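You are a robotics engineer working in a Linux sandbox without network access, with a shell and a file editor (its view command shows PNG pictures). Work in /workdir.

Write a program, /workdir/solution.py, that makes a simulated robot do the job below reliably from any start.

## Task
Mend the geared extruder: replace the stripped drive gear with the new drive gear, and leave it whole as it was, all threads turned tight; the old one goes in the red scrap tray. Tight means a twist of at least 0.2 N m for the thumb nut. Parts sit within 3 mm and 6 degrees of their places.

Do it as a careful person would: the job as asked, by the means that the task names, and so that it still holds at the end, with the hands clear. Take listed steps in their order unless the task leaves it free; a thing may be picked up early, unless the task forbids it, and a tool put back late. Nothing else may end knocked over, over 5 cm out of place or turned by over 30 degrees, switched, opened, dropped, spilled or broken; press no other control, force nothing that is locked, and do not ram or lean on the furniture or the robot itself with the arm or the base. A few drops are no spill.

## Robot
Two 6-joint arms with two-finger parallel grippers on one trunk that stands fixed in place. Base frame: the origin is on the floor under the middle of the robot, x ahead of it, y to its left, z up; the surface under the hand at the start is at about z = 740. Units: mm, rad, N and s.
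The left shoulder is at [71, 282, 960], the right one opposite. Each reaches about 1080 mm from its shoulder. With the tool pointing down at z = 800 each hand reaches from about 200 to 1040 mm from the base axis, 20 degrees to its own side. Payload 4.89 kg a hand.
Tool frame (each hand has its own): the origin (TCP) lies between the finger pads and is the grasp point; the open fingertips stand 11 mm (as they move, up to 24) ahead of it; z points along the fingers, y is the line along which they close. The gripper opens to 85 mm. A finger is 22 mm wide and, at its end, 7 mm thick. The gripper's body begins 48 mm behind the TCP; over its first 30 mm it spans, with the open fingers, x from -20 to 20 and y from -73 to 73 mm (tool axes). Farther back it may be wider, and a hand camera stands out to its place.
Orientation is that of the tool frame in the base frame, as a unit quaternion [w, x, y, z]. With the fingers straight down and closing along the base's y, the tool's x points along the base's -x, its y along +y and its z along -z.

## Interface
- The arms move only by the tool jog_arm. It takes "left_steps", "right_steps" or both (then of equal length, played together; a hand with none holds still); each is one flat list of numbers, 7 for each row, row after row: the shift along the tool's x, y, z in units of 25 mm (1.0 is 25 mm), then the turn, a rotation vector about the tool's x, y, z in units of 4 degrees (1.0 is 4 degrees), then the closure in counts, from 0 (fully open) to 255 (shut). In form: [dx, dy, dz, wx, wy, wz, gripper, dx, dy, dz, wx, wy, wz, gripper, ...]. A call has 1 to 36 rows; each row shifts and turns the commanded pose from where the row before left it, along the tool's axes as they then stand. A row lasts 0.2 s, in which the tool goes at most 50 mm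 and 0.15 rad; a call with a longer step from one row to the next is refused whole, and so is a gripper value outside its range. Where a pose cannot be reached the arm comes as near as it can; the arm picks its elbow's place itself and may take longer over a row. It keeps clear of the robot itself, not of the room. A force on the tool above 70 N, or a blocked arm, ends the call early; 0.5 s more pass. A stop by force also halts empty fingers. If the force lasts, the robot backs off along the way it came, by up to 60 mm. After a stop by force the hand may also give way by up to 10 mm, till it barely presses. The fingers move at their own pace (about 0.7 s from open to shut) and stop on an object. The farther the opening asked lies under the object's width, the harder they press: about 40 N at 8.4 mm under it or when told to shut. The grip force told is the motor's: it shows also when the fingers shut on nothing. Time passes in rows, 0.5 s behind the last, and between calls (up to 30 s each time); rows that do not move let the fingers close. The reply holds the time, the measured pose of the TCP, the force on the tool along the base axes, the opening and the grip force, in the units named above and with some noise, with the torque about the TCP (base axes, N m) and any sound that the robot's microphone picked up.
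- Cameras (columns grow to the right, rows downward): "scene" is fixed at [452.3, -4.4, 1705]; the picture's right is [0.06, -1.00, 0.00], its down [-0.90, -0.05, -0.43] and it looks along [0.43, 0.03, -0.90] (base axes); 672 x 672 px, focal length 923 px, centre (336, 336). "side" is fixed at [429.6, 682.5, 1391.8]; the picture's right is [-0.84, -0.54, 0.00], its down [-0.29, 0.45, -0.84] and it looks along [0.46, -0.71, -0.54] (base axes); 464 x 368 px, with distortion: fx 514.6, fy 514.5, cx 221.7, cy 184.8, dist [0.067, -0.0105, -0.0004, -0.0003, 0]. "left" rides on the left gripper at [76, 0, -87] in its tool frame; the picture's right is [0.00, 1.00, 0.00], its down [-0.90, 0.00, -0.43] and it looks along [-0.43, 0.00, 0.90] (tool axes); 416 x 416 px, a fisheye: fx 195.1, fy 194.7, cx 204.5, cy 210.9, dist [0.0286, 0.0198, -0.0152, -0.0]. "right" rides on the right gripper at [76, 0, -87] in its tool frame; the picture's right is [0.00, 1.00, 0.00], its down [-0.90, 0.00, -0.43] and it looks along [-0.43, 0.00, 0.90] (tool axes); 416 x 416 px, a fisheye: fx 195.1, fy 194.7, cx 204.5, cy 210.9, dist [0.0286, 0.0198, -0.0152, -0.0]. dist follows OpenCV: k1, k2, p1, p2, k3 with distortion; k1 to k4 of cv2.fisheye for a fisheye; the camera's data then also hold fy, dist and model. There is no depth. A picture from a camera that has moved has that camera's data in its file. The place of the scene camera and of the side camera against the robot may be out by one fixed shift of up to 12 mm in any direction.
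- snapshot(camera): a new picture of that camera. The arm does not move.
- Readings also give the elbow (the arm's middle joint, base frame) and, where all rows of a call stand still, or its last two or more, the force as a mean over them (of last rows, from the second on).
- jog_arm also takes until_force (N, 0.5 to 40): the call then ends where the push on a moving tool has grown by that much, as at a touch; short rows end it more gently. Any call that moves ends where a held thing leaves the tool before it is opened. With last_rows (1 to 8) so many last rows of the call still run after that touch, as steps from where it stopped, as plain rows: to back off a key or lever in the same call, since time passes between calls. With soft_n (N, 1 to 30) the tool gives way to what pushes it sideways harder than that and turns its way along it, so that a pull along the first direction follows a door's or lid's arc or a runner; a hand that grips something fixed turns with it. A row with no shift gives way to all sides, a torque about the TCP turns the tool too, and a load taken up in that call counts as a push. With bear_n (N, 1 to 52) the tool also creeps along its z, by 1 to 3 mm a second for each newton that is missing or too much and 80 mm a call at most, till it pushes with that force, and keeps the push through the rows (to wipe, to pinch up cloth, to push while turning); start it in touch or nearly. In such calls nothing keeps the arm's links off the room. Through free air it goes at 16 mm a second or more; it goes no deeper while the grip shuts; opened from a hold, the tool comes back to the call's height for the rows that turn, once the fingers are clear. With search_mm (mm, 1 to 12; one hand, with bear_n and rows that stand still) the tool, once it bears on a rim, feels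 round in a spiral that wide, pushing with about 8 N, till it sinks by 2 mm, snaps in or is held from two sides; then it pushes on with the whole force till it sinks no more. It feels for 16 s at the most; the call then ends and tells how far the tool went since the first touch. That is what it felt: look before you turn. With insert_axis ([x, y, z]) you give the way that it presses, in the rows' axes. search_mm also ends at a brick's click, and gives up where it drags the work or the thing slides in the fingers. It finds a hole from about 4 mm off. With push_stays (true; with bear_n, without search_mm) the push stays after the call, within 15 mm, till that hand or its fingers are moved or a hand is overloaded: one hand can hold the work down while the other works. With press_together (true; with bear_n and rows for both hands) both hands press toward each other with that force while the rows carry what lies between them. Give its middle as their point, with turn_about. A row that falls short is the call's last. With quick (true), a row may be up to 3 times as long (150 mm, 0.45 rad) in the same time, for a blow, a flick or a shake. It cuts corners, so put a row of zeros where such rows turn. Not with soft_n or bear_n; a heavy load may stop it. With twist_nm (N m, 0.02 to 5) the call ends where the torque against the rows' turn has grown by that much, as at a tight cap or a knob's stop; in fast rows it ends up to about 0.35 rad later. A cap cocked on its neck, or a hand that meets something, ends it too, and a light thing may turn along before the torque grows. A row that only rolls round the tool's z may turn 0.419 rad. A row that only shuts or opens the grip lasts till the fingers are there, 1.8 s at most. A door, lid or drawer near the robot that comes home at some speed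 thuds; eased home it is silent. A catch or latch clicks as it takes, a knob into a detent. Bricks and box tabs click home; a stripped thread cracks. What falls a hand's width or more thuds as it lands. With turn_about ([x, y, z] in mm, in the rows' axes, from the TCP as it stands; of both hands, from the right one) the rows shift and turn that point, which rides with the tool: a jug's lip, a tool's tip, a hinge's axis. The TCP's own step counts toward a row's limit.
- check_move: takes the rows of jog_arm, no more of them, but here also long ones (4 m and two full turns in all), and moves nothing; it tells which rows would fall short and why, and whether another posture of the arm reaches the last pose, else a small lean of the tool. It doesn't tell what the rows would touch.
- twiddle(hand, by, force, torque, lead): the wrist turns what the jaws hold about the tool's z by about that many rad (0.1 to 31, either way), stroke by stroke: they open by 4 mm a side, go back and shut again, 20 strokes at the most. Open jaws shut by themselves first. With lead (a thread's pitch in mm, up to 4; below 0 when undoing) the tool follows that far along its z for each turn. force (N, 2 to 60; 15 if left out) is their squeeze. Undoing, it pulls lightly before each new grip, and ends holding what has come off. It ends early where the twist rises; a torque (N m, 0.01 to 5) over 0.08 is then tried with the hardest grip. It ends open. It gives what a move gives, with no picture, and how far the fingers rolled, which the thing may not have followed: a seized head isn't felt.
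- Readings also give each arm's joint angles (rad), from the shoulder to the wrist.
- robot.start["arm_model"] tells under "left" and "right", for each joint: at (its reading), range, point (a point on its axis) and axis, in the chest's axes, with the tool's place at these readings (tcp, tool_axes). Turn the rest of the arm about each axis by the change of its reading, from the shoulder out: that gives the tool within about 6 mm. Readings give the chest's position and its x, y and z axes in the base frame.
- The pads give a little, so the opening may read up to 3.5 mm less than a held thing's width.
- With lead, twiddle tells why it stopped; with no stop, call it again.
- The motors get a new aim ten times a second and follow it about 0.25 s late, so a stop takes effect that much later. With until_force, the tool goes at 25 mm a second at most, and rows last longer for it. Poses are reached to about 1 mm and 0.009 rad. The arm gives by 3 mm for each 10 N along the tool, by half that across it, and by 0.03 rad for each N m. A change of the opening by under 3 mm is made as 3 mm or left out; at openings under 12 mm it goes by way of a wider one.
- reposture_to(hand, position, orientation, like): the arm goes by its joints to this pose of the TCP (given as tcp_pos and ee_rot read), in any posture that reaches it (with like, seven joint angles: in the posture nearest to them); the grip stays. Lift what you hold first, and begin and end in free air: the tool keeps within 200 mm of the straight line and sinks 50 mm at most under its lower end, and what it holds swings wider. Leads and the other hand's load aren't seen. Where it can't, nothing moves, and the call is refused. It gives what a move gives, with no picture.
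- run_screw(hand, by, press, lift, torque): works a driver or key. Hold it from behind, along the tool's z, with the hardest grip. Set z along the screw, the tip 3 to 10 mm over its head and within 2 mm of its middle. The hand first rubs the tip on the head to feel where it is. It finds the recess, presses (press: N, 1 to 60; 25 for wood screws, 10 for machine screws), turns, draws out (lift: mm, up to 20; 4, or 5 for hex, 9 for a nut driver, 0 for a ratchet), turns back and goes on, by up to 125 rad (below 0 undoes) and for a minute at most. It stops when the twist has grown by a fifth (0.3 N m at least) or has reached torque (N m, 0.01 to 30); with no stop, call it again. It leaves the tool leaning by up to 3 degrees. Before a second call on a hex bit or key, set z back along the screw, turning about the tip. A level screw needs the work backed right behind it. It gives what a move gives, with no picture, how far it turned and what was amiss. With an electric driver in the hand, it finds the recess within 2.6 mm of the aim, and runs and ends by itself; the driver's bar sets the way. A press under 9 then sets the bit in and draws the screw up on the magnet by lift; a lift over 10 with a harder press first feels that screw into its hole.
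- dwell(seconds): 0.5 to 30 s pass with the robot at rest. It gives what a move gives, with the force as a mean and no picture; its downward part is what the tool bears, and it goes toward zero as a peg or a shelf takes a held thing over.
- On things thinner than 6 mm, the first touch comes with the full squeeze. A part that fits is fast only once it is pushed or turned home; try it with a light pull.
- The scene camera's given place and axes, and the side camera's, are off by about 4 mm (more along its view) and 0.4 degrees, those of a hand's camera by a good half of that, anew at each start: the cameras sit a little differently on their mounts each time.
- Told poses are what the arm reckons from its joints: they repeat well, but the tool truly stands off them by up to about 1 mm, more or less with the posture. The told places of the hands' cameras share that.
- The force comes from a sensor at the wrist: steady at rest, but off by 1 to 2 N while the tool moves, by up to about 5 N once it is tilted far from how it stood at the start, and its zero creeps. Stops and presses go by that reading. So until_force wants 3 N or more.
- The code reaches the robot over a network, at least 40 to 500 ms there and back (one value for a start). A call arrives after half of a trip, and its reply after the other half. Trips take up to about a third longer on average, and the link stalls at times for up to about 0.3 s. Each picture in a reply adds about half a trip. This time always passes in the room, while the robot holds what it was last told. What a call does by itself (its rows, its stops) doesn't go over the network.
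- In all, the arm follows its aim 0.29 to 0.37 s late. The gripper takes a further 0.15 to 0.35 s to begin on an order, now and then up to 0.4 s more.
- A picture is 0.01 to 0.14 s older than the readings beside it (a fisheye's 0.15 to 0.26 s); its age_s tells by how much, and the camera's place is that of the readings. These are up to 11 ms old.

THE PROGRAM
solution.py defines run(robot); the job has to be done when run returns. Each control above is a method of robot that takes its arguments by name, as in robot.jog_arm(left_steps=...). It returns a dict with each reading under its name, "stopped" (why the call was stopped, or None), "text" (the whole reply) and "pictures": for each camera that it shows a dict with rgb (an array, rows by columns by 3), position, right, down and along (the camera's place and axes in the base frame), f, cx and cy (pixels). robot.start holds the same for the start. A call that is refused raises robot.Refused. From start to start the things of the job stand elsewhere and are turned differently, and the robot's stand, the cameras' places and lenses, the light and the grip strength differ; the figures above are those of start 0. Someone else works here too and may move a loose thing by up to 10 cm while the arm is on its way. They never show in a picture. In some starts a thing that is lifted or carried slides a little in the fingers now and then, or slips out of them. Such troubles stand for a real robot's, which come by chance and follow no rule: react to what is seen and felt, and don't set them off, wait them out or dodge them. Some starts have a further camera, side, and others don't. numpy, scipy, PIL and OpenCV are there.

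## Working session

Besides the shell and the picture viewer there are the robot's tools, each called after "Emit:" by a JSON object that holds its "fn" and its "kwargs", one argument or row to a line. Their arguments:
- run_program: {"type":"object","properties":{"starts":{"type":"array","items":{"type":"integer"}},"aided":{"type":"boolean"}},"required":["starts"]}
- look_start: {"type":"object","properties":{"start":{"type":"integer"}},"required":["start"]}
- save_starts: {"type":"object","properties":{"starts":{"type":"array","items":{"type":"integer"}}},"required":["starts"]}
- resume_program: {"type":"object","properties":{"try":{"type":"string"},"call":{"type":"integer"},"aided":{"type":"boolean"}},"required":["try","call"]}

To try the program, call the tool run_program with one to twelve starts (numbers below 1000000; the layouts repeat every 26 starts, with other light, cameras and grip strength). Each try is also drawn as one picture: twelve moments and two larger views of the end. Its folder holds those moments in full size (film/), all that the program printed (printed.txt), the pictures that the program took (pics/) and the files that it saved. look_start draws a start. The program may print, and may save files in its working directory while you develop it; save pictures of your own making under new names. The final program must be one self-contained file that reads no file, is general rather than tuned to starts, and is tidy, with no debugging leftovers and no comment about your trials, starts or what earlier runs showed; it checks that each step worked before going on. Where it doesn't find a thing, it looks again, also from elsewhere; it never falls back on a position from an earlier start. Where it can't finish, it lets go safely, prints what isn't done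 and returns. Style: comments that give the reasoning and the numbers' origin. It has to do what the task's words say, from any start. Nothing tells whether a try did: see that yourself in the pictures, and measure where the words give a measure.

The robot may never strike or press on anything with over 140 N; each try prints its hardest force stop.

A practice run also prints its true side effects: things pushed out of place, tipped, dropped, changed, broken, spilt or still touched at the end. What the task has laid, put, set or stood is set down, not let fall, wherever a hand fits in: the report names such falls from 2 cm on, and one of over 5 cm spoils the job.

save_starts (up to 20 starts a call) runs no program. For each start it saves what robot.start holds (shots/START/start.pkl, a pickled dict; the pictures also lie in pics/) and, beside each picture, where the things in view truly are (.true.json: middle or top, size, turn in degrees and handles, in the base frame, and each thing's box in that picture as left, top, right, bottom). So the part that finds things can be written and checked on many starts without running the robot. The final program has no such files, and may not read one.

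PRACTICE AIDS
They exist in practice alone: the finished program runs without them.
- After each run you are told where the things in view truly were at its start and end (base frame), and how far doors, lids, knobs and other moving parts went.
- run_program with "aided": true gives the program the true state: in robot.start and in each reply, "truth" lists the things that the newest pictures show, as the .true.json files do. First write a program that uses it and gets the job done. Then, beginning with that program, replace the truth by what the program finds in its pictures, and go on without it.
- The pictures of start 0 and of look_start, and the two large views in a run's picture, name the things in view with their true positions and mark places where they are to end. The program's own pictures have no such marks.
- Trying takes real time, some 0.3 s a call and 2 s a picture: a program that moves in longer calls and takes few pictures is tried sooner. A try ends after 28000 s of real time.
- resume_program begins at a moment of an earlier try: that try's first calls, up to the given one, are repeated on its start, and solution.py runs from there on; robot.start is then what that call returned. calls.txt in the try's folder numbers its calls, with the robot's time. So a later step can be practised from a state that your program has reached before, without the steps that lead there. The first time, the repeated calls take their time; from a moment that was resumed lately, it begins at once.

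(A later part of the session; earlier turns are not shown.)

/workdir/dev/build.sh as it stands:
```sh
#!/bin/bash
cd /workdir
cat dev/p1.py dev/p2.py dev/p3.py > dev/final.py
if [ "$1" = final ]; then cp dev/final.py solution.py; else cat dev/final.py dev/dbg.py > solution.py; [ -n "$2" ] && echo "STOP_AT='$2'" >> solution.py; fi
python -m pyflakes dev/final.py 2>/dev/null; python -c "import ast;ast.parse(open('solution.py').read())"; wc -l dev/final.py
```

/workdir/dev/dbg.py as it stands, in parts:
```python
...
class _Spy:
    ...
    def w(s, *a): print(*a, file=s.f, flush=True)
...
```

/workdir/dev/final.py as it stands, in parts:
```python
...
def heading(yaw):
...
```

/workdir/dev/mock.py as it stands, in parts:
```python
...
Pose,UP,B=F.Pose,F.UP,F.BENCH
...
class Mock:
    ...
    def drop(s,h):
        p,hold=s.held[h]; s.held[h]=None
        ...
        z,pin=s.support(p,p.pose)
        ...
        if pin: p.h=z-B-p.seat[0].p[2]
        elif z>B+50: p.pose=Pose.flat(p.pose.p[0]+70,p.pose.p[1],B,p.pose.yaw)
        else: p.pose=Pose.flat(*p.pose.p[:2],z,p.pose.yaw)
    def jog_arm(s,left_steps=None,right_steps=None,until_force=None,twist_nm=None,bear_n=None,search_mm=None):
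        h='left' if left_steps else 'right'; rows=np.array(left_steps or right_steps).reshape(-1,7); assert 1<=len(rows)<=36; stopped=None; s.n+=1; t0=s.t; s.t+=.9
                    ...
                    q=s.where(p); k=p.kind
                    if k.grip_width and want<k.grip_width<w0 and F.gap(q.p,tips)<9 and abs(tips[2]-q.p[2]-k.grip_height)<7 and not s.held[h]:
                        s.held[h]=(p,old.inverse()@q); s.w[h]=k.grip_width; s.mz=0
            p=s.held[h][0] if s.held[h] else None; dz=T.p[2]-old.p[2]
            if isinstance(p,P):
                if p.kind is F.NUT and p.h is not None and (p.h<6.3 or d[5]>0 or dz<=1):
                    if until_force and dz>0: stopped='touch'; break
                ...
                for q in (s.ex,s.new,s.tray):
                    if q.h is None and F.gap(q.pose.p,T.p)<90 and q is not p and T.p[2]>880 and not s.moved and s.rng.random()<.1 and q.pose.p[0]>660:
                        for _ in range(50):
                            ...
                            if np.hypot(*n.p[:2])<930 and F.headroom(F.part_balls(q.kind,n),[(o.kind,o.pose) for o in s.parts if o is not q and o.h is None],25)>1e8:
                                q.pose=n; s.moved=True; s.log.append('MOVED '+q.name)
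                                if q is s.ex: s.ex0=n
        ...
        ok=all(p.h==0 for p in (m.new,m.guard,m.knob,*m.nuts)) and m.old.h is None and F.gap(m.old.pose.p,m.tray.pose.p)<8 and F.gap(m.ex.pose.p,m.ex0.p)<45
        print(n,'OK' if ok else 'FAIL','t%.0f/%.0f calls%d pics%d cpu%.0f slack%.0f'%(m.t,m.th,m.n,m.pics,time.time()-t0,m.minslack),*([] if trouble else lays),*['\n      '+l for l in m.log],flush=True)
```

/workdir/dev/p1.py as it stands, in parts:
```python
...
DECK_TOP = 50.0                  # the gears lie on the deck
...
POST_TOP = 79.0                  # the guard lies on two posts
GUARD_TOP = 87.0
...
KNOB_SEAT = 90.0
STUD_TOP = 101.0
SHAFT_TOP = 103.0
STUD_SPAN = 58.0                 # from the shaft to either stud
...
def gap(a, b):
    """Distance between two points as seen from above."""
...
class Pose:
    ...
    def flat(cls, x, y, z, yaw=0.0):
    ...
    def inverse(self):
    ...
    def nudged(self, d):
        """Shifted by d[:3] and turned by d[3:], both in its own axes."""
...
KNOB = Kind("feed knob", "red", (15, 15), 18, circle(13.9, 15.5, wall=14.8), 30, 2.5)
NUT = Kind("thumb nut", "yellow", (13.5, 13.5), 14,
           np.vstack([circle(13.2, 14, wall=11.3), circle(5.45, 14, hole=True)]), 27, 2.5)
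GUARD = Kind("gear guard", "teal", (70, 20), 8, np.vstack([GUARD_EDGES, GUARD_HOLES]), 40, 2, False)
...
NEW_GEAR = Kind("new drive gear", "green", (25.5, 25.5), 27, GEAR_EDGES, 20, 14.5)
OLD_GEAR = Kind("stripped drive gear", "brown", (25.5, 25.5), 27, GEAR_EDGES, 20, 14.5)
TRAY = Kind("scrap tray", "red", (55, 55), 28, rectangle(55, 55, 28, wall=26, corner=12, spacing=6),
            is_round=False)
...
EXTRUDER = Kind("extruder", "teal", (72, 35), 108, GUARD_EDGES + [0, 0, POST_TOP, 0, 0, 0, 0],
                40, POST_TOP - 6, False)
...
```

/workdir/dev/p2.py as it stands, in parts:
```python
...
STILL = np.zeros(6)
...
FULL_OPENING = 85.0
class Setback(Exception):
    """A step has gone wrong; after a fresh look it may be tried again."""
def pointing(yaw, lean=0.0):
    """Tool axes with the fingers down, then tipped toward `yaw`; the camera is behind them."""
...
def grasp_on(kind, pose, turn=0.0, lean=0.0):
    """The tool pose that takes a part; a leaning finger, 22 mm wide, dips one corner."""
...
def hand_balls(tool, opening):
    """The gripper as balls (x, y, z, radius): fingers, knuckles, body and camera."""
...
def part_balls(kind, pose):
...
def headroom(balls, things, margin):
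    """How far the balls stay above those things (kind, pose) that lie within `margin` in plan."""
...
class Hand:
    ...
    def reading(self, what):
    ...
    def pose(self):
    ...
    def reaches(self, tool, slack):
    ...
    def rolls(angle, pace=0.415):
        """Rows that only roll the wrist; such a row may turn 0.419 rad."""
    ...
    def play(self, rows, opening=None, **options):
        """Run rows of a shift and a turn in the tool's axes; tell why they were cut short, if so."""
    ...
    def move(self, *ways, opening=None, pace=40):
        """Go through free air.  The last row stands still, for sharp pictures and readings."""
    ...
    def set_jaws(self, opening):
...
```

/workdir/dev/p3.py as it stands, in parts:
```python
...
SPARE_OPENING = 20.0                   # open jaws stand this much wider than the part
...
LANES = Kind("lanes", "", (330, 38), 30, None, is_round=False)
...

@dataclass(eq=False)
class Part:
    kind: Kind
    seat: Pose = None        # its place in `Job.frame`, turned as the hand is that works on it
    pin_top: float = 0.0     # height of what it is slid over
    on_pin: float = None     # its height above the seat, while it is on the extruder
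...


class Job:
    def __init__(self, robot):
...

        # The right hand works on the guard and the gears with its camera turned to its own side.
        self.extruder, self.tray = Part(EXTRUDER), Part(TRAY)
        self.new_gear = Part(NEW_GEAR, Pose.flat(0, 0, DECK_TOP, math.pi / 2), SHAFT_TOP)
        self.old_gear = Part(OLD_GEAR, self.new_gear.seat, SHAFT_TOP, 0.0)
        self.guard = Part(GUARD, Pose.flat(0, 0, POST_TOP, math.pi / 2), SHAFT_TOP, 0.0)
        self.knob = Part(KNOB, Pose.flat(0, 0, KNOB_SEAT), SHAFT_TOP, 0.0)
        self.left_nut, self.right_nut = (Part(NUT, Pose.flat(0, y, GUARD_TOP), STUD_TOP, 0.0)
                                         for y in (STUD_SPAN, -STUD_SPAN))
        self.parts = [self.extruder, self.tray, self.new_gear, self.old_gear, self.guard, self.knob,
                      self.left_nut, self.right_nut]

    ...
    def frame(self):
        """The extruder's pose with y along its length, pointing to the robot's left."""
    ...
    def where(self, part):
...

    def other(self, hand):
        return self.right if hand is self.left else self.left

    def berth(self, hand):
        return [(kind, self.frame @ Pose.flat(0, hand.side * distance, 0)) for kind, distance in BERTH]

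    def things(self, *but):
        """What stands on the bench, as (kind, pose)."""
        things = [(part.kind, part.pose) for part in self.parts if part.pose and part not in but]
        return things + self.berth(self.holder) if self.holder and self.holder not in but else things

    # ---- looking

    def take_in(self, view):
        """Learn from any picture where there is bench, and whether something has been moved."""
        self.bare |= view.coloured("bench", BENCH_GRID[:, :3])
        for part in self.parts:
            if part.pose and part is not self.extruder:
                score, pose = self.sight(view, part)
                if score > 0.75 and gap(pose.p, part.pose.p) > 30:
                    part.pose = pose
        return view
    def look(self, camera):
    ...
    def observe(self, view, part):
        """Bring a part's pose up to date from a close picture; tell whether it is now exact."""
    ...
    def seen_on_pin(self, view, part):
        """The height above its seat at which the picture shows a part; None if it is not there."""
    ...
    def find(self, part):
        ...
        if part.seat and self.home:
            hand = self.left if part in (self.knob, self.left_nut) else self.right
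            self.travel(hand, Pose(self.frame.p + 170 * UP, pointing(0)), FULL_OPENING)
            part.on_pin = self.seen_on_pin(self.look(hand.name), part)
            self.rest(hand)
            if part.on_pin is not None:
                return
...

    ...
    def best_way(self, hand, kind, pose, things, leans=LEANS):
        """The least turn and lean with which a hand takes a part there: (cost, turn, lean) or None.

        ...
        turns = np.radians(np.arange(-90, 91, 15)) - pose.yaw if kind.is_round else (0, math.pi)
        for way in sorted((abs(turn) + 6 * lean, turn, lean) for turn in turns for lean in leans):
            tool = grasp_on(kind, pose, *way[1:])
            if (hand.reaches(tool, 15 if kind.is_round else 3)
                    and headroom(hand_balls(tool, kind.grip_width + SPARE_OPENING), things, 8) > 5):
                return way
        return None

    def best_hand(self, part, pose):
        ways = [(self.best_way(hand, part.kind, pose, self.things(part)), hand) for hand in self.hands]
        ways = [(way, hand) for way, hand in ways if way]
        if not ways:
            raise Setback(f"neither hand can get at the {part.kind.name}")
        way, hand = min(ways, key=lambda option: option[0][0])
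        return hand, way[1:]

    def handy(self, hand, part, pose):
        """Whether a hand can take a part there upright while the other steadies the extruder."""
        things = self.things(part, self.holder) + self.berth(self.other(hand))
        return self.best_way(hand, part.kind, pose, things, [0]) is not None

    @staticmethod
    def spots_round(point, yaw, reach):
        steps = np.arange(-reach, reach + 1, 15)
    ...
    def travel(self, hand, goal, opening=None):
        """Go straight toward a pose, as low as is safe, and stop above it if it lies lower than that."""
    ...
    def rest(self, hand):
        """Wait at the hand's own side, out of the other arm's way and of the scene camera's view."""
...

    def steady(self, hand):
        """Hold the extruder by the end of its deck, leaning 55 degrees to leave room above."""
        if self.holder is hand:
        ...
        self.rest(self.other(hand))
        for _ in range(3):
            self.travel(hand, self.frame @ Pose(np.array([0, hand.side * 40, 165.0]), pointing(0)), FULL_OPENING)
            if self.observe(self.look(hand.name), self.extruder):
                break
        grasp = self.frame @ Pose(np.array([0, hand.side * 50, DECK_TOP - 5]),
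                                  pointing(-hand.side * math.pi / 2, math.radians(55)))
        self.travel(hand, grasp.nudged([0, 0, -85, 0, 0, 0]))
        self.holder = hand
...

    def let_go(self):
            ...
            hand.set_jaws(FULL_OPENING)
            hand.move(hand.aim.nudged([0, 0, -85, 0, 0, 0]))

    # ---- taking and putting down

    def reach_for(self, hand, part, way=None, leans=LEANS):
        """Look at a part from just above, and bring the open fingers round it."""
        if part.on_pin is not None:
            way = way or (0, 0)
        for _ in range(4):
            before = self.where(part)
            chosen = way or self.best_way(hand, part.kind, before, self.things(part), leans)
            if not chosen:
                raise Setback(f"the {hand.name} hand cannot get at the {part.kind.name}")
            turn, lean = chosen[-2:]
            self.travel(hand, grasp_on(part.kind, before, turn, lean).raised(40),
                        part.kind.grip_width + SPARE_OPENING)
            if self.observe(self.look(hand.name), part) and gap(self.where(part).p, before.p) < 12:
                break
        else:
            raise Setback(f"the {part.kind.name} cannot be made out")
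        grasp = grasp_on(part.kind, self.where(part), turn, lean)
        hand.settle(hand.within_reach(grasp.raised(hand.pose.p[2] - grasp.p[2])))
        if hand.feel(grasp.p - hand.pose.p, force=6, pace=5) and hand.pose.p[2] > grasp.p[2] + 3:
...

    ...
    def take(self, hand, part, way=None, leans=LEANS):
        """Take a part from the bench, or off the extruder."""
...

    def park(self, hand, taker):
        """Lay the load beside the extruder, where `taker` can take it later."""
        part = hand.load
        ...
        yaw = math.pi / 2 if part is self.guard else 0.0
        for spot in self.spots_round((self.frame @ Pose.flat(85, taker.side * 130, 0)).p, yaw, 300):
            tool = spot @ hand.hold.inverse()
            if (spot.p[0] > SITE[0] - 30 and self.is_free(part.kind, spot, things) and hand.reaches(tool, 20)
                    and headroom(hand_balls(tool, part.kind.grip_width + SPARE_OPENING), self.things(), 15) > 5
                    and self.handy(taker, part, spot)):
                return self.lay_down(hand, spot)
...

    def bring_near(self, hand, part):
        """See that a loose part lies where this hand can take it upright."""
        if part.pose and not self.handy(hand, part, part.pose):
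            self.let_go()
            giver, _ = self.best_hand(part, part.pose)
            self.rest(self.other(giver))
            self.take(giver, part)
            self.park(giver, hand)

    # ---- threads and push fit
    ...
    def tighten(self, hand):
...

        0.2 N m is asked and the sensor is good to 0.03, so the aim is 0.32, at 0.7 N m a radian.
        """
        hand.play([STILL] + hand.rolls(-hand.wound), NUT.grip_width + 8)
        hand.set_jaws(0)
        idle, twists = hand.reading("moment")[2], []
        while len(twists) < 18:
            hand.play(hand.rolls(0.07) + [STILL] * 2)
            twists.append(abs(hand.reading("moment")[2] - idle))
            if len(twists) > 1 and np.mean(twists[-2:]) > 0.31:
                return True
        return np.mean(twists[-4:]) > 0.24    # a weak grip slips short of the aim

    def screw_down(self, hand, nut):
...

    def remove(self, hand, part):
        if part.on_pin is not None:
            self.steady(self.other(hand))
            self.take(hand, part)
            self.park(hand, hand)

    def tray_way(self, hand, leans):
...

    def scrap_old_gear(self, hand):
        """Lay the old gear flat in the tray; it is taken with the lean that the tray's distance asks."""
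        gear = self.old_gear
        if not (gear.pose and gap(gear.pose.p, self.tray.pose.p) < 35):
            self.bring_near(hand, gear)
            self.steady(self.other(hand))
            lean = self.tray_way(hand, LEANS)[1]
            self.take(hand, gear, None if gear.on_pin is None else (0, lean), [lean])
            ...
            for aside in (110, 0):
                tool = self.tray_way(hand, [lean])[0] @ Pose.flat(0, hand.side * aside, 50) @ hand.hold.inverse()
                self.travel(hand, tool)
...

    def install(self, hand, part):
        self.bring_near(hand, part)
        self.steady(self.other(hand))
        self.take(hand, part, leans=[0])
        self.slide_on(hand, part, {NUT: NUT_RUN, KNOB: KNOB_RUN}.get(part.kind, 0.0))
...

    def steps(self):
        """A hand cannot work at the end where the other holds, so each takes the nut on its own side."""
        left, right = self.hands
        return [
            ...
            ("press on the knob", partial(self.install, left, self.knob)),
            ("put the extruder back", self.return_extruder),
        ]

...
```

```bash
cd /workdir; mkdir -p dev/v1; cp dev/p1.py dev/p2.py dev/p3.py dev/v1/; python - <<'EOF'
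import re
def sub(path, old, new, count=1):
    s=open(path).read(); assert s.count(old)>=1,(path,old); 
    if count==1: assert s.count(old)==1,(path,old,s.count(old))
    open(path,'w').write(s.replace(old,new))
P2,P3='dev/p2.py','dev/p3.py'
sub(P2,'''        for _ in range(3):
            here = self.pose
            turn = goal.R @ here.R.T
            if (gap(here.p, goal.p) < 0.3 and abs(here.p[2] - goal.p[2]) < 0.8
                    and Rotation.from_matrix(turn).magnitude() < 0.005):
                return
''','''        for slop in (0.3, 0.9, 0.9):     # each move brings some 0.4 mm of scatter of its own
            here = self.pose
            turn = goal.R @ here.R.T
            if (gap(here.p, goal.p) < slop and abs(here.p[2] - goal.p[2]) < 1.5
                    and Rotation.from_matrix(turn).magnitude() < 0.015 * slop):
                return
''')
sub(P3,'''    kind: Kind
    seat: Pose = None ''','''    kind: Kind
    hand: Hand = None        # the hand that takes it off and puts it on
    seat: Pose = None ''')
sub(P3,'''        # The right hand works on the guard and the gears with its camera turned to its own side.
        self.extruder, self.tray = Part(EXTRUDER), Part(TRAY)
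        self.new_gear = Part(NEW_GEAR, Pose.flat(0, 0, DECK_TOP, math.pi / 2), SHAFT_TOP)
        self.old_gear = Part(OLD_GEAR, self.new_gear.seat, SHAFT_TOP, 0.0)
        self.guard = Part(GUARD, Pose.flat(0, 0, POST_TOP, math.pi / 2), SHAFT_TOP, 0.0)
        self.knob = Part(KNOB, Pose.flat(0, 0, KNOB_SEAT), SHAFT_TOP, 0.0)
        self.left_nut, self.right_nut = (Part(NUT, Pose.flat(0, y, GUARD_TOP), STUD_TOP, 0.0)
                                         for y in (STUD_SPAN, -STUD_SPAN))
''','''        # A hand cannot work at the end where the other holds, so each takes the nut on its own side.
        # The right hand works on the guard and the gears with its camera turned to its own side.
        self.extruder, self.tray = Part(EXTRUDER), Part(TRAY)
        self.new_gear = Part(NEW_GEAR, self.right, Pose.flat(0, 0, DECK_TOP, math.pi / 2), SHAFT_TOP)
        self.old_gear = Part(OLD_GEAR, self.right, self.new_gear.seat, SHAFT_TOP, 0.0)
        self.guard = Part(GUARD, self.right, Pose.flat(0, 0, POST_TOP, math.pi / 2), SHAFT_TOP, 0.0)
        self.knob = Part(KNOB, self.left, Pose.flat(0, 0, KNOB_SEAT), SHAFT_TOP, 0.0)
        self.left_nut, self.right_nut = (
            Part(NUT, hand, Pose.flat(0, hand.side * STUD_SPAN, GUARD_TOP), STUD_TOP, 0.0) for hand in self.hands)
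''')
sub(P3,'''    def other(self, hand):
''','''    def is_scrapped(self, part):
        return part is self.old_gear and part.pose and gap(part.pose.p, self.tray.pose.p) < 35

    def in_lanes(self, part):
        return headroom(part_balls(part.kind, part.pose), [(LANES, self.extruder.pose)], 15) < math.inf

    def other(self, hand):
''')
sub(P3,'''            hand = self.left if part in (self.knob, self.left_nut) else self.right
            self.travel(hand, Pose(self.frame.p + 170 * UP, pointing(0)), FULL_OPENING)
            part.on_pin = self.seen_on_pin(self.look(hand.name), part)
            self.rest(hand)
''','''            self.travel(part.hand, Pose(self.frame.p + 170 * UP, pointing(0)), FULL_OPENING)
            part.on_pin = self.seen_on_pin(self.look(part.hand.name), part)
            self.rest(part.hand)
''')
sub(P3,'''        for way in sorted((abs(turn) + 6 * lean, turn, lean) for turn in turns for lean in leans):
            tool = grasp_on(kind, pose, *way[1:])
            if (hand.reaches(tool, 15 if kind.is_round else 3)
                    and headroom(hand_balls(tool, kind.grip_width + SPARE_OPENING), things, 8) > 5):
                return way
        return None

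    def best_hand(self, part, pose):
        ways = [(self.best_way(hand, part.kind, pose, self.things(part)), hand) for hand in self.hands]
        ways = [(way, hand) for way, hand in ways if way]
        if not ways:
            raise Setback(f"neither hand can get at the {part.kind.name}")
        way, hand = min(ways, key=lambda option: option[0][0])
        return hand, way[1:]

    def handy(self, hand, part, pose):
        """Whether a hand can take a part there upright while the other steadies the extruder."""
        things = self.things(part, self.holder) + self.berth(self.other(hand))
        return self.best_way(hand, part.kind, pose, things, [0]) is not None
''','''        for way in sorted((abs(turn) + 6 * lean, turn, lean) for turn in turns for lean in leans):
            tool = grasp_on(kind, pose, *way[1:])
            if hand.reaches(tool, 15 if kind.is_round else 3) and has_room(kind, tool, things, 8):
                return way
        return None

    def ways_for(self, part, pose):
        ways = [(self.best_way(hand, part.kind, pose, self.things(part)), hand) for hand in self.hands]
        return [(way, hand) for way, hand in ways if way]

    def best_hand(self, part, pose):
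        ways = self.ways_for(part, pose)
        if not ways:
            raise Setback(f"neither hand can get at the {part.kind.name}")
        way, hand = min(ways, key=lambda option: option[0][0])
        return hand, way[1:]

    def handy(self, part, pose):
        """Whether its hand can take a part there upright while the other steadies the extruder."""
        things = self.things(part, self.holder) + self.berth(self.other(part.hand))
        return self.best_way(part.hand, part.kind, pose, things, [0]) is not None
''')
sub(P3,'''@dataclass(eq=False)
class Part:''','''def has_room(kind, tool, things, margin):
    """Whether the hand, opened for a part of this kind, can come straight down to this pose."""
    return headroom(hand_balls(tool, kind.grip_width + SPARE_OPENING), things, margin) > 5


@dataclass(eq=False)
class Part:''')
sub(P3,'''    def steady(self, hand):
        """Hold the extruder''','''    def hold_deck(self, hand):
        """Hold the extruder''')
sub(P3,'''            hand.move(hand.aim.nudged([0, 0, -85, 0, 0, 0]))

''','''            hand.move(hand.aim.nudged([0, 0, -85, 0, 0, 0]))

    def pull_aside(self, part):
        """Slide the extruder along its lane, till a part that has fallen beside it lies past its end."""
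        along = (self.frame.inverse() @ part.pose).p[1]
        hand = self.right if along > 0 else self.left
        self.hold_deck(hand)
        shift = hand.side * max(40, 140 - abs(along)) * self.frame.R[:, 1]
        hand.move(Pose(hand.aim.p + shift, hand.aim.R), pace=10)
        self.extruder.pose = Pose(self.extruder.pose.p + shift, self.extruder.pose.R)
        self.let_go()

    def steady_for(self, part):
        """Clear the lanes, and have the other hand hold the extruder for the work on this part."""
        for loose in self.parts:
            if loose.seat and loose.pose and self.in_lanes(loose) and not self.is_scrapped(loose):
                self.bring_near(loose)
        self.hold_deck(self.other(part.hand))

''')
sub(P3,'''            if self.observe(self.look(hand.name), part) and gap(self.where(part).p, before.p) < 12:
                break
        else:
            raise Setback(f"the {part.kind.name} cannot be made out")
        grasp = grasp_on(part.kind, self.where(part), turn, lean)
''','''            exact = self.observe(self.look(hand.name), part)
            grasp = grasp_on(part.kind, self.where(part), turn, lean)
            if (exact and gap(self.where(part).p, before.p) < 12
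                    and (way or has_room(part.kind, grasp, self.things(part), 3))):
                break
        else:
            raise Setback(f"the {part.kind.name} cannot be made out")
''')
sub(P3,'''    def park(self, hand, taker):
        """Lay the load beside the extruder, where `taker` can take it later."""''','''    def park(self, hand):
        """Lay the load beside the extruder, where its own hand can take it later."""''')
sub(P3,'''Pose.flat(85, taker.side * 130, 0)''','''Pose.flat(85, part.hand.side * 130, 0)''')
sub(P3,'''                    and headroom(hand_balls(tool, part.kind.grip_width + SPARE_OPENING), self.things(), 15) > 5
                    and self.handy(taker, part, spot)):''','''                    and has_room(part.kind, tool, self.things(), 15) and self.handy(part, spot)):''')
sub(P3,'''    def bring_near(self, hand, part):
        """See that a loose part lies where this hand can take it upright."""
        if part.pose and not self.handy(hand, part, part.pose):
            self.let_go()
            giver, _ = self.best_hand(part, part.pose)
            self.rest(self.other(giver))
            self.take(giver, part)
            self.park(giver, hand)
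''','''    def bring_near(self, part):
        """See that a loose part lies out of the lanes, and where its own hand can take it upright."""
        if part.pose and (self.in_lanes(part) or not self.handy(part, part.pose)):
            self.let_go()
            if gap(part.pose.p, self.extruder.pose.p) < 150 and not self.ways_for(part, part.pose):
                self.pull_aside(part)
            giver, _ = self.best_hand(part, part.pose)
            self.rest(self.other(giver))
            self.take(giver, part)
            self.park(giver)
''')
sub(P3,'''        0.2 N m is asked and the sensor is good to 0.03, so the aim is 0.32, at 0.7 N m a radian.
        """
        hand.play([STILL] + hand.rolls(-hand.wound), NUT.grip_width + 8)
        hand.set_jaws(0)
        idle, twists = hand.reading("moment")[2], []
        while len(twists) < 18:
            hand.play(hand.rolls(0.07) + [STILL] * 2)
            twists.append(abs(hand.reading("moment")[2] - idle))
            if len(twists) > 1 and np.mean(twists[-2:]) > 0.31:
                return True
        return np.mean(twists[-4:]) > 0.24    # a weak grip slips short of the aim
''','''        0.2 N m is asked and one reading scatters by 0.04, so the aim is 0.3 as a mean of three.
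        The twist grows by 0.7 N m a radian, till the fingers slip over the nut's lobes.
        """
        hand.play([STILL] + hand.rolls(-hand.wound) + [STILL] * 2, NUT.grip_width + 8)
        idle, twists, most = hand.reading("moment")[2], [], 0.0
        hand.set_jaws(0)
        while most < 0.3 and len(twists) < 18:
            hand.play(hand.rolls(0.07) + [STILL] * 2)
            twists.append(hand.reading("moment")[2] - idle)
            most = max(most, sum(twists[-3:]) / 3)
        return most > 0.25               # a weak grip slips short of the aim
''')
sub(P3,'''    def remove(self, hand, part):
        if part.on_pin is not None:
            self.steady(self.other(hand))
            self.take(hand, part)
            self.park(hand, hand)
''','''    def remove(self, part):
        if part.on_pin is not None:
            self.steady_for(part)
            self.take(part.hand, part)
            self.park(part.hand)
''')
sub(P3,'''    def scrap_old_gear(self, hand):''','''    def scrap_old_gear(self):''')
sub(P3,'''        gear = self.old_gear
        if not (gear.pose and gap(gear.pose.p, self.tray.pose.p) < 35):
            self.bring_near(hand, gear)
            self.steady(self.other(hand))
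''','''        gear, hand = self.old_gear, self.old_gear.hand
        if not self.is_scrapped(gear):
            self.bring_near(gear)
            self.steady_for(gear)
''')
sub(P3,'Pose.flat(0, hand.side * aside, 50)','Pose.flat(0, hand.side * aside, 40)')
sub(P3,'''    def install(self, hand, part):
        self.bring_near(hand, part)
        self.steady(self.other(hand))
''','''    def install(self, part):
        hand = part.hand
        self.bring_near(part)
        self.steady_for(part)
''')
s=open(P3).read()
a=s.index('        """A hand cannot work at the end where the other holds, so each takes the nut on its own side."""\n        left, right')
b=s.index('            ("put the extruder back"')
s=s[:a]+'''        return [
            ("find the extruder, the new gear and the tray", self.survey),
            ("bring the extruder near", self.fetch_extruder),
            ("check the left camera", partial(self.calibrate, self.left)),
            ("check the right camera", partial(self.calibrate, self.right)),
            ("lay the new gear ready", partial(self.bring_near, self.new_gear)),
            ("pull off the knob", partial(self.remove, self.knob)),
            ("undo the left nut", partial(self.remove, self.left_nut)),
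            ("undo the right nut", partial(self.remove, self.right_nut)),
            ("lift off the guard", partial(self.remove, self.guard)),
            ("lay the old gear in the tray", self.scrap_old_gear),
            ("fit the new gear", partial(self.install, self.new_gear)),
            ("fit the guard", partial(self.install, self.guard)),
            ("tighten the right nut", partial(self.install, self.right_nut)),
            ("tighten the left nut", partial(self.install, self.left_nut)),
            ("press on the knob", partial(self.install, self.knob)),
'''+s[b:]
s=s.replace('self.park(hand, hand)','self.park(hand)')
open(P3,'w').write(s)
EOF
dev/build.sh; timeout 500 python dev/mock.py 0 0 | cut -c1-220
```

```text
1277 dev/final.py
0 OK t755/595 calls257 pics40 cpu4 slack5 Lext(575,20) Lnew(675,-215) Lkno(660,150) Lnut(720,150) Rnut(780,-230) Rgua(810,40) Rstr(742,-95) Lext(932,180)
1 OK t718/592 calls247 pics39 cpu3 slack41 Lext(575,20) Lkno(660,150) Lnut(720,150) Rnut(660,-110) Rgua(705,10) Rstr(776,-173) Lext(872,126)
2 OK t752/594 calls257 pics40 cpu3 slack16 Lext(575,20) Lnew(675,-110)~10 Lkno(660,150) Lnut(720,150) Rnut(660,-200) Rgua(750,-170) Rstr(884,-240) Lext(740,127)
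3 OK t741/594 calls255 pics40 cpu3 slack30 Lext(575,20) Rnew(675,-110)~20 Lkno(660,150) Lnut(720,150) Rnut(660,-200) Rgua(750,-170) Rstr(884,-240) Lext(764,141)
4 OK t717/591 calls247 pics39 cpu3 slack68 Lext(575,20) Lkno(660,150) Lnut(720,150) Rnut(660,-110) Rgua(720,-5) Rstr(786,-195) Lext(823,117)
5 OK t719/594 calls247 pics39 cpu3 slack22 Lext(575,20) Lkno(660,150) Lnut(720,150) Rnut(660,-200) Rgua(765,-170) Rstr(879,-51) Lext(778,134)
6 OK t720/594 calls247 pics39 cpu3 slack26 Lext(575,20) Lkno(660,150) Lnut(720,150) Rnut(660,-110) Rgua(735,-110) Rstr(884,-190) Lext(884,164)
7 OK t754/595 calls258 pics40 cpu3 slack49 Lext(575,20) Lnew(675,-110) Lkno(660,150) Lnut(720,150) Rnut(660,-201) Rgua(735,-230) Rstr(843,-132) Lext(725,98)
8 OK t746/597 calls256 pics42 cpu3 slack12 Lext(575,20) Rnew(675,-110)~20 Lkno(660,150) Lnut(720,150) Rnut(660,-200) Rgua(750,-170) Rstr(934,-190) Lext(851,99)
9 OK t750/592 calls257 pics40 cpu3 slack61 Lext(575,20) Lnew(675,-110) Lkno(660,150) Lnut(720,150) Rnut(660,-200) Rgua(750,-50) Rstr(880,-163) Lext(798,157)
10 OK t718/591 calls247 pics40 cpu3 slack56 Lext(575,20) Lkno(660,150) Lnut(720,150) Rnut(660,-110) Rgua(705,10) Rstr(884,-240) Lext(832,57)
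11 OK t720/594 calls247 pics40 cpu3 slack62 Lext(575,20) Lkno(660,150) Lnut(720,150) Rnut(660,-110) Rgua(735,-185) Rstr(950,-107)~20 Lext(823,121)
12 OK t718/592 calls247 pics39 cpu3 slack8 Lext(575,20) Lkno(660,150) Lnut(720,150) Rnut(660,-110) Rgua(720,-5) Rstr(761,-196) Lext(877,38)
13 OK t754/595 calls258 pics40 cpu3 slack34 Lext(575,20) Lnew(675,-110) Lkno(660,150) Lnut(720,150) Rnut(660,-201) Rgua(750,-170) Rstr(914,-82)~10 Lext(899,197)
14 OK t722/597 calls248 pics39 cpu3 slack52 Lext(575,20) Lkno(660,150) Lnut(720,150) Rnut(735,-5) Rgua(675,-305) Rstr(725,-149) Lext(818,193)
15 OK t754/595 calls258 pics40 cpu3 slack39 Lext(575,20) Lnew(675,-110)~10 Lkno(660,150) Lnut(720,150) Rnut(660,-200) Rgua(750,-170) Rstr(884,-190) Lext(715,68)
16 OK t720/593 calls248 pics39 cpu3 slack14 Lext(575,20) Lkno(660,150) Lnut(720,150) Rnut(660,-110) Rgua(735,-185) Rstr(947,-78)~10 Lext(800,136)
17 OK t722/594 calls247 pics41 cpu3 slack28 Lext(575,20) Lkno(660,150) Lnut(660,225) Rnut(660,-110) Rgua(735,-110) Rstr(935,-29)~20 Lext(896,141)
18 OK t720/595 calls247 pics41 cpu3 slack84 Lext(575,20) Lkno(660,150) Lnut(720,151) Rnut(660,-110) Rgua(825,-185) Rstr(785,-3) Lext(749,229)
19 OK t721/594 calls247 pics39 cpu3 slack24 Lext(575,20) Lkno(660,150) Lnut(720,150) Rnut(660,-110) Rgua(735,-125) Rstr(884,-240) Lext(848,20)
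20 OK t718/592 calls247 pics39 cpu3 slack20 Lext(575,20) Lkno(660,150) Lnut(720,150) Rnut(660,-110) Rgua(735,-110) Rstr(945,3)~20 Lext(739,31)
21 OK t753/594 calls257 pics40 cpu3 slack26 Lext(575,20) Lnew(675,-110)~10 Lkno(660,150) Lnut(720,150) Rnut(660,-200) Rgua(750,-170) Rstr(903,-209) Lext(741,-18)
22 OK t715/589 calls246 pics39 cpu3 slack54 Lext(575,20) Lkno(660,150) Lnut(720,150) Rnut(660,-215) Rgua(705,10) Rstr(911,-96)~10 Lext(765,98)
23 OK t719/592 calls247 pics39 cpu3 slack37 Lext(575,20) Lkno(660,150) Lnut(720,150) Rnut(735,-35) Rgua(810,-5) Rstr(738,-159) Lext(862,78)
24 OK t753/594 calls257 pics40 cpu3 slack62 Lext(575,20) Lnew(675,-110) Lkno(660,150) Lnut(720,150) Rnut(660,-200) Rgua(750,-170) Rstr(884,-240) Lext(808,22)
25 OK t741/593 calls255 pics42 cpu3 slack32 Lext(575,20) Rnew(675,-110)~10 Lkno(660,150) Lnut(720,150) Rnut(660,-200) Rgua(750,-170) Rstr(884,-240) Lext(787,16)
```

```bash
cd /workdir; (timeout 550 python dev/mock.py 0.004 1 > /tmp/m1.txt &  timeout 550 python dev/mock.py 0.004 2 > /tmp/m2.txt; wait); grep -c OK /tmp/m1.txt /tmp/m2.txt; for f in /tmp/m1.txt /tmp/m2.txt; do awk '/^[0-9]+ /{p=($2=="FAIL")} p' $f | grep -v "fall " | cut -c1-130; done; cat /tmp/m1.txt /tmp/m2.txt | grep -c SLIP; cat /tmp/m1.txt /tmp/m2.txt | grep Trying | sed 's/.*: //' | sort | uniq -c
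```

```text
/tmp/m1.txt:17
/tmp/m2.txt:14
2 FAIL t896/653 calls310 pics49 cpu4 slack16 
      SLIP knob 
      Trying to press on the knob: the feed knob has slipped out of the fingers. 
      Trying to press on the knob: the feed knob has slid in the fingers. 
      MOVED ex 
      Trying to put the extruder back: the extruder does not stand where it was put.
4 FAIL t911/694 calls312 pics49 cpu4 slack68 
      SLIP nut1 
      Trying to undo the left nut: the thumb nut has slipped out of the fingers. 
      SLIP knob 
      Trying to press on the knob: the feed knob has slipped out of the fingers. 
      MOVED ex 
      Trying to put the extruder back: the extruder does not stand where it was put.
5 FAIL t549/355 calls186 pics42 cpu3 slack22 
      MOVED new 
      Trying to fit the new gear: the new drive gear cannot be made out. 
      Trying to fit the new gear: the new drive gear cannot be made out. 
      Trying to fit the new gear: the new drive gear cannot be made out. 
      Trying to fit the new gear: the new drive gear cannot be made out. 
      Trying to fit the new gear: the new drive gear cannot be made out. 
      Not done: fit the new gear; fit the guard; tighten the right nut; tighten the left nut; pr
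8 FAIL t862/634 calls300 pics52 cpu4 slack12 
      SLIP guard 
      Trying to fit the guard: the gear guard has slipped out of the fingers. 
      SLIP ex 
      Trying to put the extruder back: the extruder has slipped out of the fingers. 
      MOVED ex 
      Trying to put the extruder back: the extruder does not stand where it was put.
13 FAIL t633/356 calls213 pics48 cpu4 slack28 
      MOVED ex 
      Trying to bring the extruder near: the extruder is not where it was. 
      SLIP guard 
      Trying to lift off the guard: the gear guard has slipped out of the fingers. 
      Trying to fit the new gear: the new drive gear cannot be made out. 
      Trying to fit the new gear: the new drive gear cannot be made out. 
      Trying to fit the new gear: the new drive gear cannot be made out. 
      Trying to fit the new gear: the new drive gear cannot be made out. 
      Trying to fit the new gear: the new drive gear cannot be made out. 
      Not done: fit the new gear; fit the guard; tighten the right nut; tighten the left nut; pr
14 FAIL t358/244 calls111 pics18 cpu3 slack30 
      MOVED ex 
      SLIP guard 
      Trying to lift off the guard: the gear guard has slipped out of the fingers. 
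      Trying to lay the old gear in the tray: there is no room for the gear guard. 
      Trying to lay the old gear in the tray: there is no room for the gear guard. 
      Trying to lay the old gear in the tray: there is no room for the gear guard. 
      Trying to lay the old gear in the tray: there is no room for the gear guard. 
      Trying to lay the old gear in the tray: there is no room for the gear guard. 
      Not done: lay the old gear in the tray; fit the new gear; fit the guard; tighten the right
18 FAIL t256/39 calls85 pics32 cpu2 slack166 
      MOVED ex 
      SLIP knob 
      Trying to pull off the knob: the feed knob has slipped out of the fingers. 
      Trying to undo the left nut: the feed knob is not where it was. 
      Trying to undo the left nut: the feed knob is not where it was. 
      Trying to undo the left nut: the feed knob is not where it was. 
      Trying to undo the left nut: the feed knob is not where it was. 
      Trying to undo the left nut: the feed knob is not where it was. 
      Not done: undo the left nut; undo the right nut; lift off the guard; lay the old gear in t
19 FAIL t980/722 calls333 pics52 cpu4 slack-25 
      SLIP nut1 
      Trying to undo the left nut: the thumb nut has slipped out of the fingers. 
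      SLIP new 
      Trying to fit the new gear: the new drive gear has slipped out of the fingers. 
      SLIP new 
      Trying to fit the new gear: the new drive gear has slipped out of the fingers. 
      MOVED ex 
      Trying to put the extruder back: the extruder does not stand where it was put.
25 FAIL t936/694 calls319 pics51 cpu3 slack32 
      SLIP nut1 
      Trying to undo the left nut: the thumb nut has slipped out of the fingers. 
      SLIP old 
      Trying to lay the old gear in the tray: the stripped drive gear has slipped out of the fin 
      MOVED ex 
      Trying to put the extruder back: the extruder does not stand where it was put.
1 FAIL t441/267 calls145 pics30 cpu2 slack41 
      MOVED ex 
      SLIP nut0 
      Trying to undo the left nut: the thumb nut has slipped out of the fingers. 
      SLIP old 
      Trying to lay the old gear in the tray: the stripped drive gear has slipped out of the fin 
      Trying to lay the old gear in the tray: neither hand can get at the stripped drive gear. 
      Trying to lay the old gear in the tray: neither hand can get at the stripped drive gear. 
      Trying to lay the old gear in the tray: neither hand can get at the stripped drive gear. 
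      Trying to lay the old gear in the tray: neither hand can get at the stripped drive gear. 
      Not done: lay the old gear in the tray; fit the new gear; fit the guard; tighten the right
3 FAIL t449/268 calls150 pics28 cpu2 slack30 
      MOVED ex 
      SLIP old 
      Trying to lay the old gear in the tray: the stripped drive gear has slipped out of the fin 
      Trying to lay the old gear in the tray: neither hand can get at the stripped drive gear. 
      Trying to lay the old gear in the tray: neither hand can get at the stripped drive gear. 
      Trying to lay the old gear in the tray: neither hand can get at the stripped drive gear. 
      Trying to lay the old gear in the tray: neither hand can get at the stripped drive gear. 
      Not done: lay the old gear in the tray; fit the new gear; fit the guard; tighten the right
7 FAIL t1058/518 calls363 pics53 cpu4 slack49 
      SLIP knob 
      Trying to pull off the knob: the feed knob has slipped out of the fingers. 
      SLIP nut0 
      Trying to undo the right nut: the thumb nut has slipped out of the fingers. 
      MOVED new 
      SLIP nut1 
      Trying to tighten the left nut: the thumb nut has slipped out of the fingers. 
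      Trying to tighten the left nut: the left hand cannot get at the thumb nut. 
      Trying to tighten the left nut: the left hand cannot get at the thumb nut. 
      Trying to tighten the left nut: the left hand cannot get at the thumb nut. 
      Trying to tighten the left nut: the left hand cannot get at the thumb nut. 
      Not done: tighten the left nut; press on the knob; put the extruder back.
9 FAIL t468/275 calls155 pics30 cpu2 slack45 
      MOVED ex 
      SLIP old 
      Trying to lay the old gear in the tray: the stripped drive gear has slipped out of the fin 
      Trying to lay the old gear in the tray: neither hand can get at the stripped drive gear. 
      Trying to lay the old gear in the tray: neither hand can get at the stripped drive gear. 
      Trying to lay the old gear in the tray: neither hand can get at the stripped drive gear. 
      Trying to lay the old gear in the tray: neither hand can get at the stripped drive gear. 
      Not done: lay the old gear in the tray; fit the new gear; fit the guard; tighten the right
11 FAIL t548/282 calls181 pics33 cpu2 slack45 
      MOVED ex 
      SLIP knob 
      Trying to pull off the knob: the feed knob has slipped out of the fingers. 
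      SLIP old 
      Trying to lay the old gear in the tray: the stripped drive gear has slipped out of the fin 
      Trying to lay the old gear in the tray: neither hand can get at the stripped drive gear. 
      Trying to lay the old gear in the tray: neither hand can get at the stripped drive gear. 
      Trying to lay the old gear in the tray: neither hand can get at the stripped drive gear. 
      Trying to lay the old gear in the tray: neither hand can get at the stripped drive gear. 
      Not done: lay the old gear in the tray; fit the new gear; fit the guard; tighten the right
12 FAIL t52/0 calls20 pics2 cpu0 slack11 
      MOVED ex 
      Trying to bring the extruder near: the extruder finds no footing there. 
      Trying to bring the extruder near: the extruder finds no footing there. 
      Trying to bring the extruder near: the extruder finds no footing there. 
      Trying to bring the extruder near: the extruder finds no footing there. 
      SLIP guard 
      Trying to bring the extruder near: the extruder has slipped out of the fingers. 
      Not done: bring the extruder near; check the left camera; check the right camera; lay the 
13 FAIL t494/225 calls154 pics36 cpu3 slack34 
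      MOVED ex 
      SLIP nut0 
      Trying to undo the right nut: the thumb nut has slipped out of the fingers. 
      Trying to lift off the guard: the thumb nut is not where it was. 
      Trying to lift off the guard: the thumb nut is not where it was. 
      Trying to lift off the guard: the thumb nut is not where it was. 
      Trying to lift off the guard: the thumb nut is not where it was. 
      Trying to lift off the guard: the thumb nut is not where it was. 
      Not done: lift off the guard; lay the old gear in the tray; fit the new gear; fit the guar
14 FAIL t778/611 calls273 pics45 cpu3 slack52 
      MOVED ex 
      Trying to put the extruder back: the extruder does not stand where it was put. 
      SLIP ex 
      Trying to put the extruder back: the extruder has slipped out of the fingers.
16 FAIL t897/644 calls311 pics53 cpu4 slack14 
      SLIP knob 
      Trying to pull off the knob: the feed knob has slipped out of the fingers. 
      SLIP nut1 
      Trying to tighten the left nut: the thumb nut has slipped out of the fingers. 
      SLIP knob 
      Trying to press on the knob: the feed knob has slipped out of the fingers. 
      MOVED ex 
      Trying to put the extruder back: the extruder does not stand where it was put.
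18 FAIL t751/604 calls261 pics44 cpu3 slack84 
      MOVED ex 
      Trying to put the extruder back: the extruder does not stand where it was put.
19 FAIL t51/0 calls18 pics2 cpu0 slack4 
      MOVED ex 
      Trying to bring the extruder near: the extruder finds no footing there. 
      Trying to bring the extruder near: the extruder finds no footing there. 
      Trying to bring the extruder near: the extruder finds no footing there. 
      Trying to bring the extruder near: the extruder finds no footing there. 
      Trying to bring the extruder near: the extruder finds no footing there. 
      Not done: bring the extruder near; check the left camera; check the right camera; lay the 
20 FAIL t788/605 calls273 pics45 cpu3 slack20 
      SLIP guard 
      Trying to lift off the guard: the gear guard has slipped out of the fingers. 
      MOVED ex 
      Trying to put the extruder back: the extruder does not stand where it was put.
53
     16 neither hand can get at the stripped drive gear. 
      8 the extruder does not stand where it was put.
      1 the extruder does not stand where it was put. 
      9 the extruder finds no footing there. 
      4 the extruder has slipped out of the fingers.
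      3 the extruder has slipped out of the fingers. 
      1 the extruder is not where it was. 
      1 the feed knob has slid in the fingers. 
      1 the feed knob has slipped out of the fingers.
      9 the feed knob has slipped out of the fingers. 
      5 the feed knob is not where it was. 
      1 the gear guard has slipped out of the fingers.
      5 the gear guard has slipped out of the fingers. 
      4 the left hand cannot get at the thumb nut. 
     10 the new drive gear cannot be made out. 
      2 the new drive gear has slipped out of the fingers.
      4 the new drive gear has slipped out of the fingers. 
      2 the stripped drive gear has slipped out of the fin
      6 the stripped drive gear has slipped out of the fin 
      6 the thumb nut has slipped out of the fingers.
     10 the thumb nut has slipped out of the fingers. 
      5 the thumb nut is not where it was. 
      5 there is no room for the gear guard. 
```

```bash
cd /workdir; python - <<'EOF'
s=open('dev/mock.py').read()
s=s.replace("""                    if k.grip_width and want""","""                    if p is s.guard and p.h is not None and any(n.h==0 for n in s.nuts): continue
                    if k.grip_width and want""")
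s=s.replace("s.held[h]=(p,old.inverse()@q); s.w[h]=k.grip_width; s.mz=0","s.held[h]=(p,old.inverse()@q); s.w[h]=k.grip_width; s.mz=0; p.handled=True")
s=s.replace("if q.h is None and F.gap(q.pose.p,T.p)<90 and","if q.h is None and not (q is s.ex and hasattr(q,'handled')) and F.gap(q.pose.p,T.p)<90 and")
s=s.replace("""            p=s.held[h][0] if s.held[h] else None; dz=T.p[2]-old.p[2]
""","""            p=s.held[h][0] if s.held[h] else None; dz=T.p[2]-old.p[2]
            if p=='deck': s.ex.pose=Pose(s.ex.pose.p+(T.p-old.p)*[1,1,0],s.ex.pose.R)
""")
s=s.replace("""        elif z>B+50: p.pose=Pose.flat(p.pose.p[0]+70,p.pose.p[1],B,p.pose.yaw)
        else: p.pose=Pose.flat(*p.pose.p[:2],z,p.pose.yaw)
""","""        else:
            at=Pose.flat(*p.pose.p[:2],min(z,B+4) if z<B+50 else B,p.pose.yaw); fell=p.pose.p[2]-z>5 or z>B+50
            others=[(o.kind,o.pose) for o in s.parts if o is not p and o.h is None and o.pose.p[2]<B+5 and not (o is s.tray and at.p[2]>B)]
            k=0; base=at
            while fell and F.headroom(F.part_balls(p.kind,at),others,1)<1e9:
                k+=1; at=Pose(base.p+k*F.heading(s.rng.uniform(0,6.3)),base.R)
            p.pose=at
            if fell: s.log.append('lands %s %s'%(p.name,at.p.round()))
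""")
s=s.replace("""        print(n,'OK'""","""        if not ok: m.log.append('END '+' '.join('%s(%.0f,%.0f)'%(p.name,*p.pose.p[:2]) for p in m.parts if p.h is None))
        print(n,'OK'""")
s=s.replace("s.log.append('MOVED '+q.name)","s.log.append('MOVED %s %s->%s'%(q.name,was.p.round(),n.p.round()))").replace("q.pose=n; s.moved=True;","was=q.pose; q.pose=n; s.moved=True;")
open('dev/mock.py','w').write(s)
EOF
cat > dev/mocks.sh <<'EOF'
#!/bin/bash
cd /workdir
(timeout 570 python dev/mock.py $1 $2 > /tmp/m1.txt 2>&1 &  timeout 570 python dev/mock.py $1 $(($2+1)) > /tmp/m2.txt 2>&1; wait); grep -c ' OK' /tmp/m1.txt /tmp/m2.txt
for f in /tmp/m1.txt /tmp/m2.txt; do echo $f; awk '/^[0-9]+ /{p=($2=="FAIL")} /Traceback/{p=1} p' $f | grep -vE "fall |SLIP|Not done" | cut -c1-150 | uniq; done
cat /tmp/m1.txt /tmp/m2.txt | grep Trying | sed 's/.*: //;s/ *$//' | sort | uniq -c;  cat /tmp/m1.txt /tmp/m2.txt | grep rammed | sort | uniq -c
EOF
chmod +x dev/mocks.sh; dev/mocks.sh 0.004 1
```

```text
/tmp/m1.txt:22
/tmp/m2.txt:19
/tmp/m1.txt
10 FAIL t470/276 calls155 pics32 cpu2 slack45 
      lands knob [660. 150. 740.] 
      Trying to pull off the knob: the feed knob has slipped out of the fingers. 
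      lands old [ 884. -240.  744.] 
      Trying to lay the old gear in the tray: the stripped drive gear has slipped out of the fin 
      MOVED new [ 733. -125.  740.]->[ 802. -114.  740.] 
      Trying to lay the old gear in the tray: neither hand can get at the stripped drive gear. 
      END tray(884,-240) new(802,-114) ex(575,20) old(884,-240) guard(705,10) nut0(660,-111) nut1(720,151) knob(660,150)
14 FAIL t358/244 calls111 pics18 cpu3 slack63 
      MOVED ex [818. 193. 740.]->[821. 273. 740.] 
      lands guard [ 627. -224.  740.] 
      Trying to lift off the guard: the gear guard has slipped out of the fingers. 
      Trying to lay the old gear in the tray: there is no room for the gear guard. 
      END tray(725,-149) new(809,10) ex(575,20) guard(627,-224) nut0(735,-6) nut1(720,151) knob(660,150)
20 FAIL t429/269 calls142 pics27 cpu2 slack20 
      lands old [945.   2. 744.] 
      Trying to lay the old gear in the tray: the stripped drive gear has slipped out of the fin 
      Trying to lay the old gear in the tray: neither hand can get at the stripped drive gear. 
      END tray(945,3) new(913,-222) ex(575,20) old(945,2) guard(735,-110) nut0(660,-111) nut1(720,151) knob(660,150)
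25 FAIL t453/272 calls152 pics31 cpu2 slack32 
      MOVED new [ 675. -110.  740.]->[684. -40. 740.] 
      lands old [ 884. -240.  744.] 
      Trying to lay the old gear in the tray: the stripped drive gear has slipped out of the fin 
      Trying to lay the old gear in the tray: neither hand can get at the stripped drive gear. 
      END tray(884,-240) new(684,-40) ex(575,20) old(884,-240) guard(750,-170) nut0(660,-201) nut1(720,150) knob(660,150)
/tmp/m2.txt
1 FAIL t441/267 calls145 pics30 cpu2 slack41 
      MOVED ex [872. 126. 740.]->[791. 151. 740.] 
      lands nut0 [720. 151. 740.] 
      Trying to undo the left nut: the thumb nut has slipped out of the fingers. 
      lands old [ 776. -174.  744.] 
      Trying to lay the old gear in the tray: the stripped drive gear has slipped out of the fin 
      Trying to lay the old gear in the tray: neither hand can get at the stripped drive gear. 
      END tray(776,-173) new(817,-27) ex(575,20) old(776,-174) guard(705,10) nut0(720,151) nut1(660,-111) knob(660,150)
6 FAIL t444/271 calls146 pics31 cpu2 slack40 
      MOVED ex [884. 164. 740.]->[829. 154. 740.] 
      lands nut1 [673. 120. 740.] 
      Trying to undo the left nut: the thumb nut has slipped out of the fingers. 
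      lands old [ 884. -190.  744.] 
      Trying to lay the old gear in the tray: the stripped drive gear has slipped out of the fin 
      Trying to lay the old gear in the tray: neither hand can get at the stripped drive gear. 
      END tray(884,-190) new(837,16) ex(575,20) old(884,-190) guard(735,-110) nut0(660,-110) nut1(673,120) knob(660,150)
7 FAIL t537/275 calls176 pics34 cpu3 slack45 
      lands knob [661. 150. 740.] 
      Trying to pull off the knob: the feed knob has slipped out of the fingers. 
      MOVED new [ 675. -110.  740.]->[ 728. -101.  740.] 
      lands guard [ 669. -111.  740.] 
      Trying to lift off the guard: the gear guard has slipped out of the fingers. 
      lands old [ 838. -216.  740.] 
      Trying to lay the old gear in the tray: the stripped drive gear has slipped out of the fin 
      Trying to lay the old gear in the tray: neither hand can get at the stripped drive gear. 
      END tray(843,-132) new(728,-101) ex(575,20) old(838,-216) guard(669,-111) nut0(659,-201) nut1(720,150) knob(661,150)
9 FAIL t468/275 calls155 pics30 cpu2 slack45 
      MOVED ex [798. 157. 740.]->[776. 252. 740.] 
      lands old [ 880. -163.  744.] 
      Trying to lay the old gear in the tray: the stripped drive gear has slipped out of the fin 
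      Trying to lay the old gear in the tray: neither hand can get at the stripped drive gear. 
      END tray(880,-163) new(676,-110) ex(575,20) old(880,-163) guard(750,-50) nut0(660,-200) nut1(720,151) knob(660,150)
10 FAIL t467/273 calls154 pics32 cpu2 slack45 
      lands nut0 [ 660. -111.  740.] 
      Trying to undo the right nut: the thumb nut has slipped out of the fingers. 
      lands old [ 884. -240.  744.] 
      Trying to lay the old gear in the tray: the stripped drive gear has slipped out of the fin 
      Trying to lay the old gear in the tray: neither hand can get at the stripped drive gear. 
      END tray(884,-240) new(733,-125) ex(575,20) old(884,-240) guard(705,10) nut0(660,-111) nut1(720,150) knob(660,150)
12 FAIL t491/271 calls161 pics33 cpu2 slack11 
      MOVED ex [877.  38. 740.]->[918.  99. 740.] 
      lands nut0 [631. -87. 740.] 
      Trying to undo the right nut: the thumb nut has slipped out of the fingers. 
      lands old [ 761. -196.  744.] 
      Trying to lay the old gear in the tray: the stripped drive gear has slipped out of the fin 
      Trying to lay the old gear in the tray: neither hand can get at the stripped drive gear. 
      END tray(761,-196) new(914,-202) ex(575,20) old(761,-196) guard(720,-5) nut0(660,-110) nut1(720,151) knob(660,150)
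16 FAIL t431/272 calls143 pics28 cpu2 slack13 
      lands old [947. -78. 744.] 
      Trying to lay the old gear in the tray: the stripped drive gear has slipped out of the fin 
      MOVED new [787. -42. 740.]->[733.  23. 740.] 
      Trying to lay the old gear in the tray: neither hand can get at the stripped drive gear. 
      END tray(947,-78) new(733,23) ex(575,20) old(947,-78) guard(735,-185) nut0(660,-111) nut1(720,151) knob(660,150)
     40 neither hand can get at the stripped drive gear.
      4 the extruder has slipped out of the fingers.
      1 the extruder is not where it was.
      8 the feed knob has slipped out of the fingers.
      6 the gear guard has slipped out of the fingers.
      8 the new drive gear has slipped out of the fingers.
     20 the stripped drive gear has slipped out of the fin
     16 the thumb nut has slipped out of the fingers.
      5 there is no room for the gear guard.
```

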